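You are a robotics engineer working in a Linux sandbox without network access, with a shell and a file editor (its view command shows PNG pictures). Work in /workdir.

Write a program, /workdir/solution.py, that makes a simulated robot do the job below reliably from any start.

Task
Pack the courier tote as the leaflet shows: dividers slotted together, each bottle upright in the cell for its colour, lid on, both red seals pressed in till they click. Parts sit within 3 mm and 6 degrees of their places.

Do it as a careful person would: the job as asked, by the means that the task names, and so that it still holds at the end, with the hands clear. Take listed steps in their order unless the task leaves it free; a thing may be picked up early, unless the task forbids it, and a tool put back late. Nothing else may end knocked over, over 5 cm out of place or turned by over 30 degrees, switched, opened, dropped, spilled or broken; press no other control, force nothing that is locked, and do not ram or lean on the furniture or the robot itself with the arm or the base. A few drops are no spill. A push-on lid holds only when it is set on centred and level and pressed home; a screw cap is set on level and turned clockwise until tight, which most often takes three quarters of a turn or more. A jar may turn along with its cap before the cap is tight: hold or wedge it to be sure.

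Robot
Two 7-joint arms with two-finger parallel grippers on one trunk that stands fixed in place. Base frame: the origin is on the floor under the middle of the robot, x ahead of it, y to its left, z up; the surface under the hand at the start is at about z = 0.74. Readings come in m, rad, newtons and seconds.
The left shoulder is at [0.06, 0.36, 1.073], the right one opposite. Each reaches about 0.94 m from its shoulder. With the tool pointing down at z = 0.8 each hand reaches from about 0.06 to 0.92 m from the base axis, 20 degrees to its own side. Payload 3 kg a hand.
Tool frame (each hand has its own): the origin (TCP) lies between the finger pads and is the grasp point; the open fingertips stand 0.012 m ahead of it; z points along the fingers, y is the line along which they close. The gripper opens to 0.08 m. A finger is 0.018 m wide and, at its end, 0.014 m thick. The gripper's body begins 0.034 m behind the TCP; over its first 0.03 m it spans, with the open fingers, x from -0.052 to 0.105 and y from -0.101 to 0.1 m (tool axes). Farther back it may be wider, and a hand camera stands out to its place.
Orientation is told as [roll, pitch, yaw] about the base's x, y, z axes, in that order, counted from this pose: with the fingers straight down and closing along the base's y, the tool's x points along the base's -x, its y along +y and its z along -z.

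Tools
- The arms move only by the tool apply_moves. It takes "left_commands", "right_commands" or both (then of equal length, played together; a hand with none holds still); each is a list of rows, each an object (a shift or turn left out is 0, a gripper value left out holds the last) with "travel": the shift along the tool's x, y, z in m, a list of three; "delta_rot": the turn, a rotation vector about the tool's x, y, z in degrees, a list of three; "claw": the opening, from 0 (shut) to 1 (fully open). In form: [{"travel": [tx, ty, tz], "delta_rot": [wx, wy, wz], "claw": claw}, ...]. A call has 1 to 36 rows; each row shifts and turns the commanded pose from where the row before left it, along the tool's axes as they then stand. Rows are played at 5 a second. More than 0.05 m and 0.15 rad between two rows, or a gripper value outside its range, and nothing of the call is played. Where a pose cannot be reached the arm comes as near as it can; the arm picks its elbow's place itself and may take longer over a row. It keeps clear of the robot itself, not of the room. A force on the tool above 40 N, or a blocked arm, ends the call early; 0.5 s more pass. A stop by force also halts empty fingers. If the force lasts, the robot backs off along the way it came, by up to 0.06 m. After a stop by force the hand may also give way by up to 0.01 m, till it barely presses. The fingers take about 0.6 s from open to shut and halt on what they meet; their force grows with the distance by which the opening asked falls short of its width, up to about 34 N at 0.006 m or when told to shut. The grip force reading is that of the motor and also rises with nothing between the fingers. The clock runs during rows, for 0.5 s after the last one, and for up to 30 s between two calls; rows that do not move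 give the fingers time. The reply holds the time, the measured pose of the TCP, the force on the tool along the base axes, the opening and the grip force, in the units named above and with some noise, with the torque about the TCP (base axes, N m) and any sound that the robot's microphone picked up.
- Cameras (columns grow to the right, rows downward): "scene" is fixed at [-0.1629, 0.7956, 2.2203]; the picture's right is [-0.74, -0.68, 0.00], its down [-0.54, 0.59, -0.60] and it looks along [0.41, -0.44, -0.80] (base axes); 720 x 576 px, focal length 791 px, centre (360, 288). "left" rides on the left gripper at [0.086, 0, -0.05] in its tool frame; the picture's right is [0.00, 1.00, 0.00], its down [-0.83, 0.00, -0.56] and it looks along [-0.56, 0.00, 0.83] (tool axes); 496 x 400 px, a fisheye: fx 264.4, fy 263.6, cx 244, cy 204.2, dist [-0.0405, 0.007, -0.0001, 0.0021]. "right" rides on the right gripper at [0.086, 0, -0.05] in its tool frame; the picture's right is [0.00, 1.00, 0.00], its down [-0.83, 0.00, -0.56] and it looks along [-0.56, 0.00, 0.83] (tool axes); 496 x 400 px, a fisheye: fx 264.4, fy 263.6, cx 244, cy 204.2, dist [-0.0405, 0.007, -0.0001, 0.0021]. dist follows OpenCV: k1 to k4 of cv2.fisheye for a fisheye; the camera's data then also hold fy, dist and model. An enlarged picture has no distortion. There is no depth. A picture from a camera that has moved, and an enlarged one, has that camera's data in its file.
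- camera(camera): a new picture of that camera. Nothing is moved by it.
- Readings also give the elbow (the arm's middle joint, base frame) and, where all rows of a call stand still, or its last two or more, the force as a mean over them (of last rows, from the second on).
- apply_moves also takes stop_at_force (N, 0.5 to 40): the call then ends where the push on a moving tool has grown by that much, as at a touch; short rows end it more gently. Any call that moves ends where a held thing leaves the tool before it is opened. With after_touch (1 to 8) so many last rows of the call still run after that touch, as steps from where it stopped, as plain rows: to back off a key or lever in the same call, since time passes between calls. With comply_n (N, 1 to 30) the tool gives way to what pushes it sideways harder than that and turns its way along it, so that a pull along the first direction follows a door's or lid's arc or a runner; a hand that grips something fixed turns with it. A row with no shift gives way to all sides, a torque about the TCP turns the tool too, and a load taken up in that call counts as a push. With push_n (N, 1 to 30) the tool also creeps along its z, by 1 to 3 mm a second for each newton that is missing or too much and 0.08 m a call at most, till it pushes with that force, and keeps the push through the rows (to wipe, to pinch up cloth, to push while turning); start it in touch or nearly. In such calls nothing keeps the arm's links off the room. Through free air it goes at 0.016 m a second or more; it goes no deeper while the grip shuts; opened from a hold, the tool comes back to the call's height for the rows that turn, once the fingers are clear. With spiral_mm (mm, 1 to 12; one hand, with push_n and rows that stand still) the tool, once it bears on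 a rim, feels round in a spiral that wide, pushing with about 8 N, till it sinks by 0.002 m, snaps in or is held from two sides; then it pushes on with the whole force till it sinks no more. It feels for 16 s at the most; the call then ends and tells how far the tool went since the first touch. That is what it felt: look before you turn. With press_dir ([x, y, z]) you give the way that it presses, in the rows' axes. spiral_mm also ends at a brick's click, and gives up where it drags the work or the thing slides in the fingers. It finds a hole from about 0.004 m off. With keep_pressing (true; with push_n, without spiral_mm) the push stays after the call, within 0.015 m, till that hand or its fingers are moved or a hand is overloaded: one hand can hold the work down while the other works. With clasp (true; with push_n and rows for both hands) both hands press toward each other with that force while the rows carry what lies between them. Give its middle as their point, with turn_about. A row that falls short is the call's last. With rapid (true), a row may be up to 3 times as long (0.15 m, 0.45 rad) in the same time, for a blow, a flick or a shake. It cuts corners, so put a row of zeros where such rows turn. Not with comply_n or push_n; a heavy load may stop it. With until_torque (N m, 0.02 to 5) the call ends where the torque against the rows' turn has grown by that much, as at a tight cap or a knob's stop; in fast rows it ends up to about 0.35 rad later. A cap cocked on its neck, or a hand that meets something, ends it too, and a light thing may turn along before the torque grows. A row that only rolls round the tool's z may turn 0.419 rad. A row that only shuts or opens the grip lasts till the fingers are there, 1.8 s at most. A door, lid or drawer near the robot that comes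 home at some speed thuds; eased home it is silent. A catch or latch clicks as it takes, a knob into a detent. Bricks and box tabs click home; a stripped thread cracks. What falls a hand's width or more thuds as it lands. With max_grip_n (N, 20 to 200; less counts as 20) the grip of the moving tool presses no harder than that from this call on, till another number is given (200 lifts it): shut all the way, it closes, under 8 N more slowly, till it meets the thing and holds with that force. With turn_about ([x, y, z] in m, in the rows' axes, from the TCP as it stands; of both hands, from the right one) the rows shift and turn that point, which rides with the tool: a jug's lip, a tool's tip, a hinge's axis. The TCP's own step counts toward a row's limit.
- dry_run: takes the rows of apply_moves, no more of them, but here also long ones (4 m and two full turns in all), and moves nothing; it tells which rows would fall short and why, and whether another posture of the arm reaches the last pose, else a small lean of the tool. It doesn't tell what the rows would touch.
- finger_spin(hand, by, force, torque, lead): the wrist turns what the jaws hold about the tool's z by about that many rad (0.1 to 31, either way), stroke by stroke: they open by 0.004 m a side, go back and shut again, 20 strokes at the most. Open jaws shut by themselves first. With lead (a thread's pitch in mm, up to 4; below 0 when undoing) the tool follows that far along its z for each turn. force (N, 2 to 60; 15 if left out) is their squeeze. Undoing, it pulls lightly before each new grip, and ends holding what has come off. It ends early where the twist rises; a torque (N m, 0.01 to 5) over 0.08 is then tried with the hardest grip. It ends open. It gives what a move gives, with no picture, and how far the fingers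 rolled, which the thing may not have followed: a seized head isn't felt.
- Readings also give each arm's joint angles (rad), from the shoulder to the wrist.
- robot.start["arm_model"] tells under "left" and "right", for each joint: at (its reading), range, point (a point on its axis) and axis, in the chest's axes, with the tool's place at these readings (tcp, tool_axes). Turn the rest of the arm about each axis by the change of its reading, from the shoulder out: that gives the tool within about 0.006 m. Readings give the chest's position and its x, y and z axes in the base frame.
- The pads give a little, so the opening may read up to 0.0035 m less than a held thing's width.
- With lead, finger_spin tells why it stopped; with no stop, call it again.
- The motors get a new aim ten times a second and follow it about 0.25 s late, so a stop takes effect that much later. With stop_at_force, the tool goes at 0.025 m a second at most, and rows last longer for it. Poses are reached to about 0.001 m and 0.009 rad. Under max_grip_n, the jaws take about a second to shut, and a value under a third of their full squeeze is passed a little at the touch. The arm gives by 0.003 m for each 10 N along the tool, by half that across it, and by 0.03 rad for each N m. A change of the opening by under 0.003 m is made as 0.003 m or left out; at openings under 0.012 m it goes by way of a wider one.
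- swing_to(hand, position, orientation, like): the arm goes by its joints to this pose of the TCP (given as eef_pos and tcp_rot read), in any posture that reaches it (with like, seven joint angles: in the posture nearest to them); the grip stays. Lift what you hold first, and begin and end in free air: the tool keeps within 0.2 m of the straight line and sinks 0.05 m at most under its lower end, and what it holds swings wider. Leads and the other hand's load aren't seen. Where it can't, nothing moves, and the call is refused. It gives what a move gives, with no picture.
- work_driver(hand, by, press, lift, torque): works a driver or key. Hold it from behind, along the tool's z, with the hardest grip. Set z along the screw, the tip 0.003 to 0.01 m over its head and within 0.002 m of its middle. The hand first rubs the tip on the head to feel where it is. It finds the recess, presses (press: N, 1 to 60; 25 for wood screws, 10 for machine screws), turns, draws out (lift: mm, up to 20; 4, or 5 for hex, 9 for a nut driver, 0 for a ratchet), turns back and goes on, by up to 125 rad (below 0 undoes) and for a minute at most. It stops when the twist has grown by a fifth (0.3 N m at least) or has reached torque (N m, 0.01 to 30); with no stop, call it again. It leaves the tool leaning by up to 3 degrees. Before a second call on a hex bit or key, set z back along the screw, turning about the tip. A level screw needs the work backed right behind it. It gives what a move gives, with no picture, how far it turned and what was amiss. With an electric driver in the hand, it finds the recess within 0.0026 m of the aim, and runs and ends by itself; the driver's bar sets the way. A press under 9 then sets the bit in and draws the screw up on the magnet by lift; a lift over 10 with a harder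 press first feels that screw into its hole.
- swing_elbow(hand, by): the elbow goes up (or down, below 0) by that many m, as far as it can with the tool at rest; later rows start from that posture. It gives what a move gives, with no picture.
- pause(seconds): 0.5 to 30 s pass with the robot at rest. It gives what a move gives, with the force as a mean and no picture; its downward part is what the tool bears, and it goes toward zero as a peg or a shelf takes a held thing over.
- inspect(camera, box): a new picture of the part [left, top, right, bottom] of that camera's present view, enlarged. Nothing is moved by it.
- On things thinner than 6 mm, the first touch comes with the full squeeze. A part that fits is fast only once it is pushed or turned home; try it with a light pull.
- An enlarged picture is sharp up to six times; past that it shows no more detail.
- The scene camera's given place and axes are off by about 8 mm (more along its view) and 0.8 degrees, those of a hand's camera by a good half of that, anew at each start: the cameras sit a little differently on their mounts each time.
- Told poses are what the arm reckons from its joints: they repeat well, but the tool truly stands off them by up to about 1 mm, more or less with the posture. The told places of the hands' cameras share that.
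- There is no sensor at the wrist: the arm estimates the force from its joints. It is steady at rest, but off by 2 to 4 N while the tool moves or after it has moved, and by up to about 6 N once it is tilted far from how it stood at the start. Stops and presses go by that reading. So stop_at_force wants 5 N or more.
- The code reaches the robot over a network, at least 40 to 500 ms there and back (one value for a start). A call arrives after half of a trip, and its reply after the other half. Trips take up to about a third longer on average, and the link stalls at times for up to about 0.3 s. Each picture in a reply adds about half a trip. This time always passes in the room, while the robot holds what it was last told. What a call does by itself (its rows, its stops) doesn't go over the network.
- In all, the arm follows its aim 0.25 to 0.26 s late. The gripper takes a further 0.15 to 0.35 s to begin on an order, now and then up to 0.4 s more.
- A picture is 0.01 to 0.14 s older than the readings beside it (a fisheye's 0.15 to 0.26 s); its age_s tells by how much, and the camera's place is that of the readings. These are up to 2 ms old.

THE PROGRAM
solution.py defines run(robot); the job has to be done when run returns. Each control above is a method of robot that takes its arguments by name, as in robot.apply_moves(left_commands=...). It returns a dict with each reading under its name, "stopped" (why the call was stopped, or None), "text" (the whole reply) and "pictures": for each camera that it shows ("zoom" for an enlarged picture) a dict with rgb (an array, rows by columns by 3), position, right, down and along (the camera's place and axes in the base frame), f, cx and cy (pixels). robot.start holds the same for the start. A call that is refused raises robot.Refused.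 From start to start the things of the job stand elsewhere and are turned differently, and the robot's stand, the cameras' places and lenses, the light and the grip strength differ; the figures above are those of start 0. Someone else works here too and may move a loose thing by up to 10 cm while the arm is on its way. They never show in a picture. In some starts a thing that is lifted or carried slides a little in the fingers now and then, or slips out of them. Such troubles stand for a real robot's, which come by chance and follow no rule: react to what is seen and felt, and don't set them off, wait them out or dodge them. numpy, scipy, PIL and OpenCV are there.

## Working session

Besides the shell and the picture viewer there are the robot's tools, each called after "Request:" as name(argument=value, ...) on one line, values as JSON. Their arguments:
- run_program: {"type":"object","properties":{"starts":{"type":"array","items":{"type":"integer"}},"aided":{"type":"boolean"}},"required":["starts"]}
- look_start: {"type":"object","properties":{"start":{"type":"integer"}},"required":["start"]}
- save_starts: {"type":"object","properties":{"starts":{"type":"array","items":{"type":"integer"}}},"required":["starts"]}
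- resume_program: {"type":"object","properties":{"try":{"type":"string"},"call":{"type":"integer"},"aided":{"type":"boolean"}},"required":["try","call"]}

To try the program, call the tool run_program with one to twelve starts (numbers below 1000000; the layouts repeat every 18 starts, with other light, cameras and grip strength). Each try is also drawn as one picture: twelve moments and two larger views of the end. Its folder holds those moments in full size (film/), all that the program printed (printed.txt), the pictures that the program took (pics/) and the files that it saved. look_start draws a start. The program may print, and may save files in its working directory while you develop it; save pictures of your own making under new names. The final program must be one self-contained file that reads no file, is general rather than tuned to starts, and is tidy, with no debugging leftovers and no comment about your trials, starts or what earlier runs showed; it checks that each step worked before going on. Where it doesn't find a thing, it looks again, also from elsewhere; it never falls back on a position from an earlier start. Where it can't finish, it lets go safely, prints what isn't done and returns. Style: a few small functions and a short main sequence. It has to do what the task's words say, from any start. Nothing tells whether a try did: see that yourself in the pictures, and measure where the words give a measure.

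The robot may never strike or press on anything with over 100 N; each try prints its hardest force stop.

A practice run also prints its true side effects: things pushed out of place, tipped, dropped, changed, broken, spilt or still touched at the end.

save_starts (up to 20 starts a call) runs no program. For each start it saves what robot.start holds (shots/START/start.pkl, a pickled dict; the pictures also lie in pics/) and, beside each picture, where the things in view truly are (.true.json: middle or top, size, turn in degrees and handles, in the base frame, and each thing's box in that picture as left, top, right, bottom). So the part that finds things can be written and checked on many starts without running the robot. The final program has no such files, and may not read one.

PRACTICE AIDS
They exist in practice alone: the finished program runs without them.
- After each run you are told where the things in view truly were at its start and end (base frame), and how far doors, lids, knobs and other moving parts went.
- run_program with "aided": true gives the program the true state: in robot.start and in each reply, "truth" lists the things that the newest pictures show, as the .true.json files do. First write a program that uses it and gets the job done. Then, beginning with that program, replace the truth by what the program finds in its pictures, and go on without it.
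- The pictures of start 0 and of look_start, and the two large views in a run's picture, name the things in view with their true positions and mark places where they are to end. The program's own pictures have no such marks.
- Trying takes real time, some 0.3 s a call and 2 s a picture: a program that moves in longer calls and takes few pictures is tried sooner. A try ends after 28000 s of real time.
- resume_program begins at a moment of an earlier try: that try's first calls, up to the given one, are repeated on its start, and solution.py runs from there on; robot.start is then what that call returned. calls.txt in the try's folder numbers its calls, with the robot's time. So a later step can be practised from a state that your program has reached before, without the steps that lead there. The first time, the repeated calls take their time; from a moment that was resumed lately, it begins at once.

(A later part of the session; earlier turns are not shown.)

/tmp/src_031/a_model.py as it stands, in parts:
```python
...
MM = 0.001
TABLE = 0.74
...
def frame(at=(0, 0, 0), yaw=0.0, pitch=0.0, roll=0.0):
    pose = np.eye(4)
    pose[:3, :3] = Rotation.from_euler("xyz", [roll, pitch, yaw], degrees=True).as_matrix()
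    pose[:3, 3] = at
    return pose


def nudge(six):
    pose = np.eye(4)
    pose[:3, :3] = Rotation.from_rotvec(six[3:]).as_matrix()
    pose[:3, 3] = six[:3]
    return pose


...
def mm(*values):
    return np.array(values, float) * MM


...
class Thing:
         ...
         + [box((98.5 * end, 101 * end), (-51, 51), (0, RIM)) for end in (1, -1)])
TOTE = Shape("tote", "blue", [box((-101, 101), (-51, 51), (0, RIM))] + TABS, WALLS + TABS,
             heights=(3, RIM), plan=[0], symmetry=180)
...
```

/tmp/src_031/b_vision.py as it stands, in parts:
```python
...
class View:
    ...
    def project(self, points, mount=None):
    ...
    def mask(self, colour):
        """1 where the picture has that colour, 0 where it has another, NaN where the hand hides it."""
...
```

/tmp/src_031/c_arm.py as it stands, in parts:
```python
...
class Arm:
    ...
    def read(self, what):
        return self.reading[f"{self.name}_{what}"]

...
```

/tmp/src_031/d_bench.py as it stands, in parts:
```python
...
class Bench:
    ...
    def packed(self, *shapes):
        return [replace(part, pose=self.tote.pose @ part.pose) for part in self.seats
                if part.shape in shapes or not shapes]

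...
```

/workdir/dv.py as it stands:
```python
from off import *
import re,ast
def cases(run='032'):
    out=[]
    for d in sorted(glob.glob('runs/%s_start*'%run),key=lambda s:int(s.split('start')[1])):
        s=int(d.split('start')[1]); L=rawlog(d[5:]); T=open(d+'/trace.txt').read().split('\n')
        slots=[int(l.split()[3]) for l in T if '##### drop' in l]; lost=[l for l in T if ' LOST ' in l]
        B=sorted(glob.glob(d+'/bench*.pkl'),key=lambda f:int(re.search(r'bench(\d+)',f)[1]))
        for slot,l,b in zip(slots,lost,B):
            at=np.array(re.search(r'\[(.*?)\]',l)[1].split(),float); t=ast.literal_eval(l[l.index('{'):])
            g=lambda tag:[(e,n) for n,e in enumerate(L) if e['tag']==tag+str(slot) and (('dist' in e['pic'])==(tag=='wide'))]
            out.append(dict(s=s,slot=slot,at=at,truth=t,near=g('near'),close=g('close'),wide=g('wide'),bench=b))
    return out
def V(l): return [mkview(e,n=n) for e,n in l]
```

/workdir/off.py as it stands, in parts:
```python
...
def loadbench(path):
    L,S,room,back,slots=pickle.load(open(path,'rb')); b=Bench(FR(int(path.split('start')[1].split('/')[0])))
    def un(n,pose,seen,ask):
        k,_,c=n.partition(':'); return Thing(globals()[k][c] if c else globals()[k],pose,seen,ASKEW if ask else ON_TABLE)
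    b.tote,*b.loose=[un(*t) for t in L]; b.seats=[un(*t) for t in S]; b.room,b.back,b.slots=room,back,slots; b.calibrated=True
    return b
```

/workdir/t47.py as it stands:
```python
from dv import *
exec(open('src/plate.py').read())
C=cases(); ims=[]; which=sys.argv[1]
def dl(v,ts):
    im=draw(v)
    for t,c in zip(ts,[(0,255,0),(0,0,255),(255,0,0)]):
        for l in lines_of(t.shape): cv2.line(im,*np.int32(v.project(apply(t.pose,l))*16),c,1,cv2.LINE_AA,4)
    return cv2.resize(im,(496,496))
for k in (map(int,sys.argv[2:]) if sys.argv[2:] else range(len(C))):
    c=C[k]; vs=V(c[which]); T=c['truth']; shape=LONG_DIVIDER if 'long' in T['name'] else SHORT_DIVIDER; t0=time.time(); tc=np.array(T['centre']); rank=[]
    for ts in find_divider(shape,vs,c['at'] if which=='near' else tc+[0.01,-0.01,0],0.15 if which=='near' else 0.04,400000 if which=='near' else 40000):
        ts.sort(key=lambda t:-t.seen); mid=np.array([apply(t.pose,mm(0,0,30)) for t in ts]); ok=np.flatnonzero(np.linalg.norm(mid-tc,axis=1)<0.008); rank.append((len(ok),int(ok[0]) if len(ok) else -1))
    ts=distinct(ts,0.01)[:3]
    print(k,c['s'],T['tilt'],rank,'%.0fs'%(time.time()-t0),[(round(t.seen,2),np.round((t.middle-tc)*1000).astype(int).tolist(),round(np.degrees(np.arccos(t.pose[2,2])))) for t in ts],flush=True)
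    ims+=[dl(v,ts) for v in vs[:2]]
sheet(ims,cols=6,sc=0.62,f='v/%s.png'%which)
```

```bash
cd /workdir && cat > src/plate.py <<'E'
def nearness(view, things):
    """For each pixel of an enlarged view, the inverse depth at which it meets the table or one of those things."""
    camera, lens = view.told @ nudge(view.arm.mount), view.lens
    v, u = np.indices(view.level.shape) + 0.5
    rays = np.dstack([(u - lens["cx"]) / lens["f"], (v - lens["cy"]) / lens["f"], np.ones(u.shape)])
    near = rays @ camera[2, :3] / (TABLE - camera[2, 3])
    for thing in things:
        local = np.linalg.inv(thing.pose) @ camera
        for piece in thing.shape.solid or thing.shape.pieces:
            ends = [(corner - local[:3, 3]) / (rays @ local[:3, :3].T) for corner in (piece.min(0), piece.max(0))]
            enter, leave = np.minimum(*ends).max(2), np.maximum(*ends).min(2)
            near = np.maximum(near, (enter < leave) / enter)
    return np.float32(near)


def evidence(view, near):
    """What each pixel says for or against a divider's edge in each of 12 directions, and last for its face."""
    u, v = np.meshgrid(*[np.arange(-14, 15.0)] * 2)
    steps = []
    for angle in np.arange(12) * np.pi / 12:
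        along, across = u * np.cos(angle) + v * np.sin(angle), v * np.cos(angle) - u * np.sin(angle)
        step = cv2.filter2D(np.float32(view.lens["rgb"]), -1, across * np.exp(-along ** 2 / 72 - across ** 2 / 3))
        steps.append(cv2.morphologyEx(np.linalg.norm(step, axis=2), cv2.MORPH_TOPHAT, np.ones((7, 7))))
    steps, wood = np.array(steps), cv2.dilate(np.nan_to_num(view.mask("wood")), np.ones((5, 5)))
    sharp = steps > 0.75 * cv2.dilate(steps.max(0), np.ones((3, 3)))
    expected = cv2.dilate(np.abs(cv2.Laplacian(1 / near, -1)), np.ones((5, 5))) > 3 * MM
    edges = np.clip(steps / np.median(steps) / 3.5 - 1, 0, 1) * sharp * wood
    return np.vstack([np.where(expected, np.minimum(edges, CHANCE + 0.05), edges), wood[None]])
CHANCE=0.25

def widened(maps, pixels):
    """Evidence that also rewards a near miss, in place or in direction."""
    edges = np.maximum(maps[:12], 0.7 * np.maximum(np.roll(maps[:12], 1, 0), np.roll(maps[:12], -1, 0)))
    size = np.ones((int(pixels) | 1,) * 2)
    return np.array([cv2.GaussianBlur(cv2.dilate(layer, size), (0, 0), pixels / 2) for layer in [*(edges - CHANCE), maps[12] - 1]])


def lines_of(shape):
    half = shape.pieces[0][:, 0].max() / MM
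    corners = mm((-half, 0, 0), (half, 0, 0), (half, 0, 60), (-half, 0, 60))
    slots = [mm((0, 0, 0), (0, 0, 30))] if half < 50 else [mm((x, 0, 30), (x, 0, 60)) for x in (-50, 0, 50)]
    return np.array([corners[[k, k - 1]] for k in range(4)] + slots + [mm((-half, 0, z), (half * 0.9, 0, z)) for z in (12, 48)])


def support(poses, lines, views, maps, slack, count=5):
    """For each pose of a divider, the evidence along those of its lines that the views can show."""
    ends = np.einsum("nij,lej->nlei", poses[:, :3, :3], lines) + poses[:, None, None, :3, 3]
    total, shown = 0, 0
    for view, (near, layers) in zip(views, maps):
        first, last = np.moveaxis(np.concatenate([view.project(ends) + 0.5, 1 / view.local(ends)[..., 2:]], axis=3), 2, 0)
        run = last - first
        layer = np.int32(np.round(np.arctan2(run[..., 1], run[..., 0]) * 12 / np.pi)) % 12
        layer[:, -2:] = 12
        u, v, depth = np.moveaxis(first[:, :, None] + run[:, :, None] * ((np.arange(count) + 0.5) / count)[:, None], 3, 0)
        pixel = np.int32(v).clip(0, near.shape[0] - 1), np.int32(u).clip(0, near.shape[1] - 1)
        length = np.hypot(run[..., :1], run[..., 1:2])
        weight = length / (length + 15) * (1 / depth < 1 / near[pixel] + slack)
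        total, shown = total + (weight * layers[(layer[..., None], *pixel)]).sum((1, 2)), shown + weight[:, :-2].sum((1, 2))
    return total / (shown + PRIOR * count)
PRIOR=8

def shaken(poses, random, size):
    """Those poses, each shifted and turned a little by chance, and raised if it reaches into the table."""
    change = np.tile(np.eye(4), (len(poses), 1, 1))
    scale = size * random.uniform(0.1, 1, (len(poses), 1))
    change[:, :3, :3] = Rotation.from_rotvec(random.normal(size=(len(poses), 3)) * scale * [35, 20, 20]).as_matrix()
    change[:, :3, 3] = random.normal(size=(len(poses), 3)) * scale
    return poses @ change


def find_divider(shape, views, known, around, reach, N=400000):
    random, lines = np.random.default_rng(0), lines_of(shape) - mm(0, 0, 30)
    nears = [nearness(view, known) for view in views]
    maps = [evidence(view, near) for view, near in zip(views, nears)]
    for view, near in zip(views, nears):
        near[view.hidden > 0] = near[[0, -1]] = near[:, [0, -1]] = 1e3
    poses = np.tile(np.eye(4), (N, 1, 1))
    angles = random.uniform(-180, 180, (N, 3))
    angles[:, 1] = random.normal(0, 20, N) * (random.random(N) < 0.6) + 90 * (random.random(N) < 0.1)
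    angles[::5, 0] = 90 * random.integers(0, 4, len(angles[::5]))
    poses[:, :3, :3] = Rotation.from_euler("xyz", angles, degrees=True).as_matrix()
    poses[:, :2, 3] = around[:2] + random.uniform(-reach, reach, (N, 2))
    poses[:, 2, 3] = TABLE + np.abs(poses[:, 2, :3]) @ lines[0, 0].__abs__() + MM * random.choice([1, 1, 1, 10, 20, 20, 40, 60, 70, 80, 98], N)
    for blur, keep in ((9, 6000), (5, 2000), (2.5, 400), (1.2, 60)):
        wide = [(near, widened(edges, blur * MM * view.lens["f"] / np.linalg.norm(view.local(around)))) for view, edges, near in zip(views, maps, nears)]
        rate = lambda poses: support(poses, lines, views, wide, (3 + blur) * MM)
        scores = np.concatenate([rate(part) for part in np.array_split(poses, 1 + len(poses) // 10000)])
        order = np.argsort(-scores)[:keep]
        poses, scores = poses[order], scores[order]
        for k in range(30 if keep > 500 else 200):
            tries = shaken(poses, random, blur * MM)
            if k % 10 == 9: tries = tries @ frame(roll=180)
            rated = rate(tries) - (tries[:, 2, 3] - np.abs(tries[:, 2, :3]) @ np.abs(lines[0, 0]) < TABLE - MM)
            poses[rated > scores], scores = tries[rated > scores], np.maximum(rated, scores)
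        yield [Thing(shape, pose @ frame(mm(0, 0, -30)), score) for pose, score in zip(poses, scores)]
E
python3 - <<'E'
s=open('t47.py').read()
s=s.replace("    for ts in find_divider(shape,vs,","    b=loadbench(c['bench']); known=[b.tote]+b.loose+b.packed()\n    for ts in find_divider(shape,vs,known,")
s=s.replace("(round(t.seen,2)","(round(float(t.seen),2)").replace("vs=V(c[which])","vs=V(c[which] if which!='both' else c['near']+c['close'])")
open('t47.py','w').write(s)
E
(OMP_NUM_THREADS=1 python3 t47.py near > a.txt 2>&1 &) ; OMP_NUM_THREADS=1 python3 t47.py close; sleep 150; cat a.txt
```

```text
0 0 90 [(33, 0), (40, 0), (62, 0), (56, 0)] 10s [(0.19, [2, -1, 2], 90), (0.13, [18, -64, 137], 63), (0.09, [-61, -80, 64], 89)]
1 0 99 [(164, 0), (245, 0), (277, 0), (60, 0)] 9s [(0.3, [0, 1, 2], 98)]
2 0 50 [(106, 0), (145, 0), (195, 0), (60, 0)] 9s [(0.29, [0, 0, 3], 50)]
3 1 90 [(45, 0), (77, 0), (227, 0), (60, 0)] 9s [(0.33, [0, 1, 3], 89)]
4 1 0 [(23, 5), (19, 2), (17, 0), (15, 0)] 9s [(0.22, [-1, 2, -1], 1), (0.17, [-7, 31, 101], 95), (0.15, [-3, 43, 102], 87)]
5 1 120 [(52, 0), (95, 0), (183, 0), (60, 0)] 9s [(0.28, [0, 2, 3], 118)]
6 2 14 [(26, 2), (34, 0), (55, 0), (35, 0)] 8s [(0.23, [0, 3, 2], 167), (0.13, [-27, 2, -4], 74), (0.13, [91, -50, -75], 33)]
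7 3 9 [(51, 114), (46, 0), (58, 0), (43, 0)] 9s [(0.27, [2, 1, 1], 10)]
8 4 50 [(82, 0), (107, 0), (142, 0), (60, 0)] 8s [(0.25, [1, 0, 1], 49)]
9 5 90 [(31, 0), (76, 0), (228, 0), (60, 0)] 8s [(0.33, [1, 1, 4], 88)]
10 6 16 [(31, 134), (29, 0), (30, 0), (14, 0)] 9s [(0.19, [0, 3, 1], 15), (0.16, [-11, 1, -46], 110), (0.15, [-63, 51, -1], 74)]
11 7 120 [(33, 0), (67, 0), (109, 0), (60, 0)] 10s [(0.29, [0, 0, 2], 119)]
12 8 0 [(169, 0), (96, 0), (79, 0), (60, 0)] 9s [(0.19, [-1, 1, 1], 1)]
13 8 90 [(173, 0), (275, 0), (322, 0), (60, 0)] 9s [(0.31, [1, 1, 2], 89)]
14 9 38 [(33, 9), (36, 0), (30, 0), (30, 0)] 8s [(0.21, [1, 0, 2], 38), (0.11, [26, -42, 5], 139), (0.1, [-4, -12, -4], 157)]
15 13 50 [(128, 0), (167, 0), (205, 0), (60, 0)] 9s [(0.26, [0, 1, 3], 50)]
16 16 47 [(64, 53), (70, 0), (110, 0), (60, 0)] 9s [(0.25, [1, 2, 3], 48)]
17 16 50 [(73, 1), (94, 0), (100, 0), (59, 0)] 9s [(0.29, [1, 1, 1], 52)]
0 0 90 [(0, -1), (1, 8), (1, 0), (1, 2)] 20s [(0.16, [-144, -80, 7], 128), (0.16, [-146, -104, -8], 134), (0.15, [2, 0, 2], 87)]
1 0 99 [(42, 0), (55, 0), (71, 0), (60, 0)] 17s [(0.2, [0, 0, 1], 99)]
2 0 50 [(1, 39), (1, 43), (1, 73), (1, 55)] 18s [(0.24, [69, -126, -20], 97), (0.22, [0, -1, 1], 49)]
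3 1 90 [(22, 0), (31, 0), (81, 0), (60, 0)] 16s [(0.18, [0, 1, 2], 91)]
4 1 0 [(0, -1), (0, -1), (0, -1), (0, -1)] 16s [(0.22, [79, -134, -30], 90)]
5 1 120 [(23, 0), (35, 0), (47, 0), (44, 0)] 17s [(0.2, [-1, 1, 0], 116), (0.17, [149, -154, -11], 91), (0.15, [-67, 62, 29], 90)]
6 2 14 [(2, 1871), (1, 1676), (0, -1), (0, -1)] 17s [(0.13, [89, 142, -77], 146), (0.1, [80, -142, -77], 154), (0.08, [80, 113, -65], 105)]
7 3 9 [(5, 1932), (2, 0), (3, 0), (3, 0)] 17s [(0.08, [1, 1, 1], 10), (0.07, [-61, 48, 108], 88), (0.05, [-132, 43, 19], 91)]
8 4 50 [(3, 296), (2, 20), (2, 0), (0, -1)] 18s [(0.14, [79, 141, -10], 27), (0.12, [-85, 133, 12], 94), (0.11, [-68, 147, 12], 92)]
9 5 90 [(19, 0), (35, 0), (118, 0), (44, 3)] 17s [(0.18, [-31, -12, 49], 89), (0.18, [-28, 22, 46], 89), (0.16, [0, -1, 4], 94)]
10 6 16 [(0, -1), (0, -1), (0, -1), (0, -1)] 16s [(0.13, [-44, 97, -65], 89), (0.12, [-136, 36, -64], 89), (0.12, [-109, 82, -64], 91)]
11 7 120 [(18, 1), (26, 0), (33, 0), (33, 0)] 16s [(0.18, [1, 0, 1], 61), (0.14, [-55, 136, 34], 90), (0.12, [-40, 139, 39], 175)]
12 8 0 [(45, 0), (45, 0), (76, 0), (57, 0)] 17s [(0.15, [2, 0, 0], 0), (0.08, [14, -1, 0], 23), (0.07, [9, 24, 30], 87)]
13 8 90 [(6, 0), (9, 0), (10, 0), (10, 0)] 17s [(0.22, [1, 1, 1], 89), (0.08, [-97, 132, 8], 178), (0.08, [95, -66, 70], 117)]
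14 9 38 [(0, -1), (0, -1), (0, -1), (0, -1)] 17s [(0.12, [157, 4, -9], 85), (0.11, [-111, -264, -24], 32), (0.1, [-107, -242, -20], 32)]
15 13 50 [(2, 658), (1, 6), (1, 0), (1, 0)] 16s [(0.19, [1, 0, 1], 50), (0.14, [47, 150, -8], 19), (0.13, [106, -40, 10], 87)]
16 16 47 [(7, 12), (7, 0), (11, 0), (9, 2)] 16s [(0.13, [159, 64, 18], 75), (0.12, [165, 25, 12], 44), (0.11, [1, 2, 2], 47)]
17 16 50 [(2, 991), (1, 23), (1, 11), (1, 0)] 16s [(0.19, [2, 1, 1], 50), (0.18, [170, -38, 9], 125), (0.16, [27, -126, -15], 51)]
```

View /workdir/v/near.png

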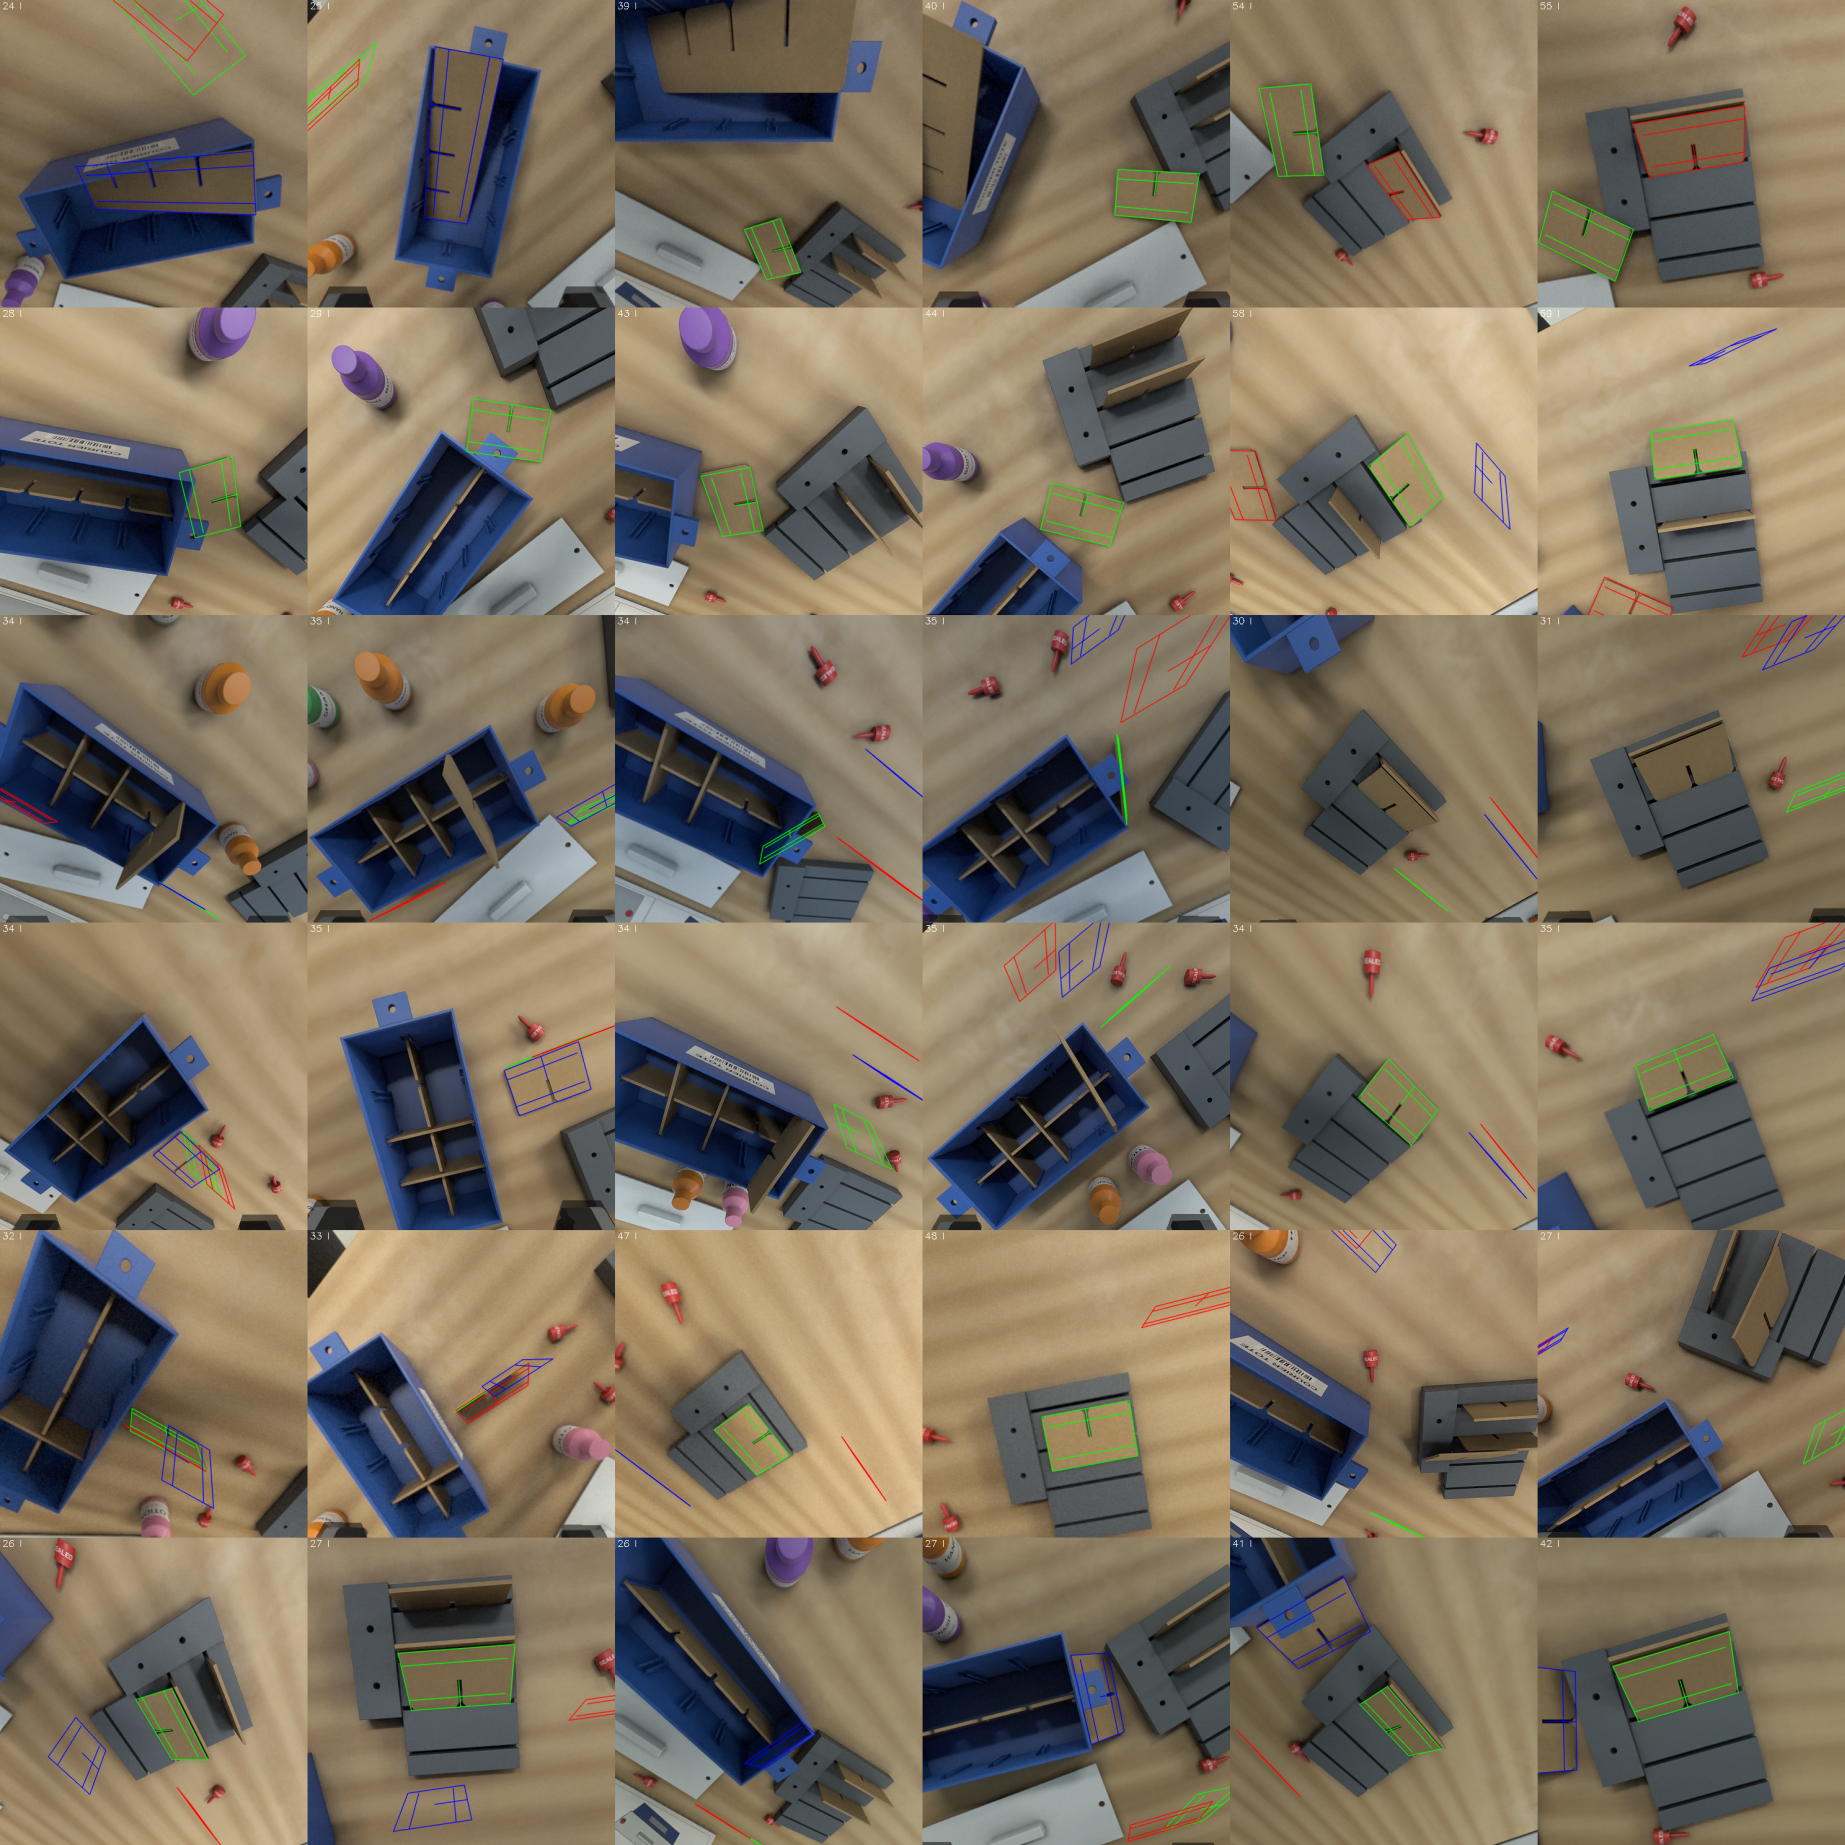

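```bash
cd /workdir && cat > src/plate.py <<'E'
def nearness(view, things):
    """For each pixel of an enlarged view, the inverse depth at which it meets the table or one of those things."""
    camera, lens = view.told @ nudge(view.arm.mount), view.lens
    v, u = np.indices(view.level.shape) + 0.5
    rays = np.dstack([(u - lens["cx"]) / lens["f"], (v - lens["cy"]) / lens["f"], np.ones(u.shape)])
    near = rays @ camera[2, :3] / (TABLE - camera[2, 3])
    for thing in things:
        local = np.linalg.inv(thing.pose) @ camera
        for piece in thing.shape.solid or thing.shape.pieces:
            ends = [(corner - local[:3, 3]) / (rays @ local[:3, :3].T) for corner in (piece.min(0), piece.max(0))]
            enter, leave = np.minimum(*ends).max(2), np.maximum(*ends).min(2)
            near = np.maximum(near, (enter < leave) / enter)
    return np.float32(near)


def evidence(view, near, bare):
    """What each pixel says for or against a divider's edge in each of 12 directions, and last for its face."""
    u, v = np.meshgrid(*[np.arange(-14, 15.0)] * 2)
    steps = []
    for angle in np.arange(12) * np.pi / 12:
        along, across = u * np.cos(angle) + v * np.sin(angle), v * np.cos(angle) - u * np.sin(angle)
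        step = cv2.filter2D(np.float32(view.lens["rgb"]), -1, across * np.exp(-along ** 2 / 72 - across ** 2 / 3))
        steps.append(cv2.morphologyEx(np.linalg.norm(step, axis=2), cv2.MORPH_TOPHAT, np.ones((7, 7))))
    steps, wood = np.array(steps), cv2.dilate(np.nan_to_num(view.mask("wood")), np.ones((5, 5)))
    sharp = steps > 0.75 * cv2.dilate(steps.max(0), np.ones((3, 3)))
    expected = cv2.dilate(np.abs(cv2.Laplacian(1 / near, -1)), np.ones((5, 5))) > 3 * MM
    edges = np.clip(steps / np.median(steps) / 3.5 - 1, 0, 1) * sharp * wood
    face = wood * (1 + BONUS * cv2.erode(np.float32(near > bare), np.ones((9, 9))))
    return np.vstack([np.where(expected, np.minimum(edges, CHANCE + 0.05), edges), face[None]])
CHANCE=0.2; BONUS=0.4

def widened(maps, pixels):
    """Evidence that also rewards a near miss, in place or in direction."""
    edges = np.maximum(maps[:12], 0.7 * np.maximum(np.roll(maps[:12], 1, 0), np.roll(maps[:12], -1, 0)))
    size = np.ones((int(pixels) | 1,) * 2)
    return np.array([cv2.GaussianBlur(layer, (0, 0), pixels / 2) for layer in [*(cv2.dilate(e, size) - CHANCE for e in edges), maps[12] - 1]])


def lines_of(shape):
    half = shape.pieces[0][:, 0].max() / MM
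    corners = mm((-half, 0, 0), (half, 0, 0), (half, 0, 60), (-half, 0, 60))
    slots = [mm((0, 0, 0), (0, 0, 30))] if half < 50 else [mm((x, 0, 30), (x, 0, 60)) for x in (-50, 0, 50)]
    return np.array([corners[[k, k - 1]] for k in range(4)] + slots + [mm((-half, 0, z), (half * 0.8, 0, z)) for z in (12, 48)])


def support(poses, lines, views, maps, slack, count=5):
    """For each pose of a divider, the evidence along those of its lines that the views can show."""
    ends = np.einsum("nij,lej->nlei", poses[:, :3, :3], lines) + poses[:, None, None, :3, 3]
    total, shown = 0, 0
    for view, (near, layers) in zip(views, maps):
        first, last = np.moveaxis(np.concatenate([view.project(ends) + 0.5, 1 / view.local(ends)[..., 2:]], axis=3), 2, 0)
        run = last - first
        layer = np.int32(np.round(np.arctan2(run[..., 1], run[..., 0]) * 12 / np.pi)) % 12
        layer[:, -2:] = 12
        u, v, depth = np.moveaxis(first[:, :, None] + run[:, :, None] * ((np.arange(count) + 0.5) / count)[:, None], 3, 0)
        pixel = np.int32(v).clip(0, near.shape[0] - 1), np.int32(u).clip(0, near.shape[1] - 1)
        sight = poses[:, :3, 3] - view.told[:3, 3]
        facing = np.abs((sight * poses[:, :3, 1]).sum(1)) / np.linalg.norm(sight, axis=1)
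        weight = np.minimum(0.25 + 3 * facing, 1)[:, None, None] * (1 / depth < 1 / near[pixel] + slack)
        total, shown = total + (weight * layers[(layer[..., None], *pixel)]).sum((1, 2)), shown + weight[:, :-2].sum((1, 2))
    return total / (shown + PRIOR * count * len(views))
PRIOR=5

def shaken(poses, random, size):
    """Those poses, each shifted and turned a little by chance, and raised if it reaches into the table."""
    change = np.tile(np.eye(4), (len(poses), 1, 1))
    scale = size * random.uniform(0.1, 1, (len(poses), 1))
    change[:, :3, :3] = Rotation.from_rotvec(random.normal(size=(len(poses), 3)) * scale * [35, 20, 20]).as_matrix()
    change[:, :3, 3] = random.normal(size=(len(poses), 3)) * scale
    return poses @ change


def find_divider(shape, views, known, around, reach, N=400000):
    random, lines = np.random.default_rng(0), lines_of(shape) - mm(0, 0, 30)
    nears = [nearness(view, known) for view in views]
    maps = [evidence(view, near, nearness(view, [t for t in known if t.shape.colour == "wood"])) for view, near in zip(views, nears)]
    for view, near in zip(views, nears):
        near[view.hidden > 0] = near[[0, -1]] = near[:, [0, -1]] = 1e3
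    poses = np.tile(np.eye(4), (N, 1, 1))
    angles = random.uniform(-180, 180, (N, 3))
    angles[:, 1] = random.normal(0, 20, N) * (random.random(N) < 0.6) + 90 * (random.random(N) < 0.1)
    angles[::5, 0] = 90 * random.integers(0, 4, len(angles[::5]))
    poses[:, :3, :3] = Rotation.from_euler("xyz", angles, degrees=True).as_matrix()
    poses[:, :2, 3] = around[:2] + random.uniform(-reach, reach, (N, 2))
    poses[:, 2, 3] = TABLE + np.abs(poses[:, 2, :3]) @ lines[0, 0].__abs__() + MM * random.choice([1, 1, 1, 10, 20, 20, 40, 60, 70, 80, 98], N)
    for blur, keep in ((9, 6000), (5, 2000), (2.5, 400), (1.2, 60)):
        wide = [(near, widened(edges, blur * MM * view.lens["f"] / np.linalg.norm(view.local(around)))) for view, edges, near in zip(views, maps, nears)]
        rate = lambda poses: support(poses, lines, views, wide, (3 + blur) * MM)
        scores = np.concatenate([rate(part) for part in np.array_split(poses, 1 + len(poses) // 10000)])
        order = np.argsort(-scores)[:keep]
        poses, scores = poses[order], scores[order]
        for k in range(30 if keep > 500 else 200):
            tries = shaken(poses, random, blur * MM)
            if k % 5 == 4: tries = tries @ frame(roll=180)
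            rated = rate(tries) - (tries[:, 2, 3] - np.abs(tries[:, 2, :3]) @ np.abs(lines[0, 0]) < TABLE - MM)
            poses[rated > scores], scores = tries[rated > scores], np.maximum(rated, scores)
        yield [Thing(shape, pose @ frame(mm(0, 0, -30)), score) for pose, score in zip(poses, scores)]
E
sed -i 's/^TOTE = Shape("tote", "blue", \[box((-101, 101), (-51, 51), (0, RIM))\] + TABS, WALLS + TABS,/TOTE = Shape("tote", "blue", [box((-101, 101), (-51, 51), (0, RIM))] + TABS,\n             WALLS + TABS + [box((-101, 101), (-51, 51), (0, FLOOR))],/' src/a_model.py; grep -n -A3 '^TOTE' src/a_model.py
(OMP_NUM_THREADS=1 python3 t47.py near 0 1 2 3 5 6 7 8 9 > a.txt 2>&1 &) ; OMP_NUM_THREADS=1 python3 t47.py near 10 11 12 13 14 15 16 17; sleep 25; cat a.txt
```

```text
119:TOTE = Shape("tote", "blue", [box((-101, 101), (-51, 51), (0, RIM))] + TABS,
120-             WALLS + TABS + [box((-101, 101), (-51, 51), (0, FLOOR))],
121-             heights=(3, RIM), plan=[0], symmetry=180)
122-LID_LIP, LID_TOP, HANDLE_TOP = 6, 9, 27
10 6 16 [(0, -1), (0, -1), (0, -1), (0, -1)] 17s [(0.09, [-139, 43, -62], 88), (0.08, [-52, 79, -109], 89), (0.07, [-140, 17, -63], 90)]
11 7 120 [(30, 0), (43, 0), (70, 0), (60, 0)] 16s [(0.18, [1, 0, 2], 119)]
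12 8 0 [(53, 1), (31, 0), (39, 0), (38, 0)] 16s [(0.11, [2, 0, 0], 0), (0.06, [14, -1, 2], 157), (0.05, [11, 47, 6], 2)]
13 8 90 [(52, 0), (73, 0), (117, 0), (60, 0)] 17s [(0.26, [0, 1, 1], 89)]
14 9 38 [(0, -1), (0, -1), (0, -1), (0, -1)] 17s [(0.06, [-74, -236, -48], 90), (0.05, [-74, -220, -48], 91), (0.05, [-120, -177, -46], 90)]
15 13 50 [(15, 0), (25, 0), (31, 0), (30, 0)] 18s [(0.23, [1, 0, 1], 50), (0.12, [101, -131, -39], 89), (0.12, [5, 49, 0], 130)]
16 16 47 [(7, 2), (6, 0), (10, 0), (9, 0)] 19s [(0.11, [1, 2, 1], 47), (0.06, [145, 40, -7], 95), (0.05, [97, 7, -11], 91)]
17 16 50 [(27, 0), (42, 0), (52, 0), (47, 0)] 17s [(0.24, [2, 0, 1], 49), (0.15, [28, -128, -18], 48)]
0 0 90 [(3, 1), (4, 0), (13, 0), (12, 0)] 21s [(0.24, [1, -1, 0], 90), (0.16, [-24, 34, 25], 90), (0.1, [-21, -14, 1], 87)]
1 0 99 [(41, 0), (52, 0), (85, 0), (47, 4)] 17s [(0.19, [-176, -169, 37], 88), (0.17, [0, 0, 1], 98), (0.14, [-187, -178, 31], 59)]
2 0 50 [(19, 0), (29, 0), (35, 0), (31, 0)] 17s [(0.26, [1, -1, 1], 50), (0.2, [69, -126, -20], 97)]
3 1 90 [(15, 0), (24, 0), (81, 0), (60, 0)] 17s [(0.15, [3, 2, 5], 89)]
5 1 120 [(47, 0), (102, 0), (152, 0), (60, 0)] 16s [(0.21, [0, 1, 0], 116)]
6 2 14 [(2, 105), (1, 0), (1, 0), (1, 0)] 18s [(0.1, [0, 2, 1], 15), (0.07, [-120, 54, -64], 91), (0.07, [-169, 58, -110], 91)]
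7 3 9 [(1, 2204), (0, -1), (0, -1), (1, 8)] 18s [(0.04, [-62, 61, 6], 170), (0.04, [-136, 20, -18], 90), (0.03, [-50, 64, 8], 168)]
8 4 50 [(17, 0), (25, 0), (34, 0), (33, 0)] 17s [(0.18, [1, 0, -1], 51), (0.08, [145, -122, -32], 92), (0.07, [13, 1, 10], 167)]
9 5 90 [(17, 1), (39, 0), (157, 0), (55, 0)] 16s [(0.14, [0, -1, 4], 94)]
```

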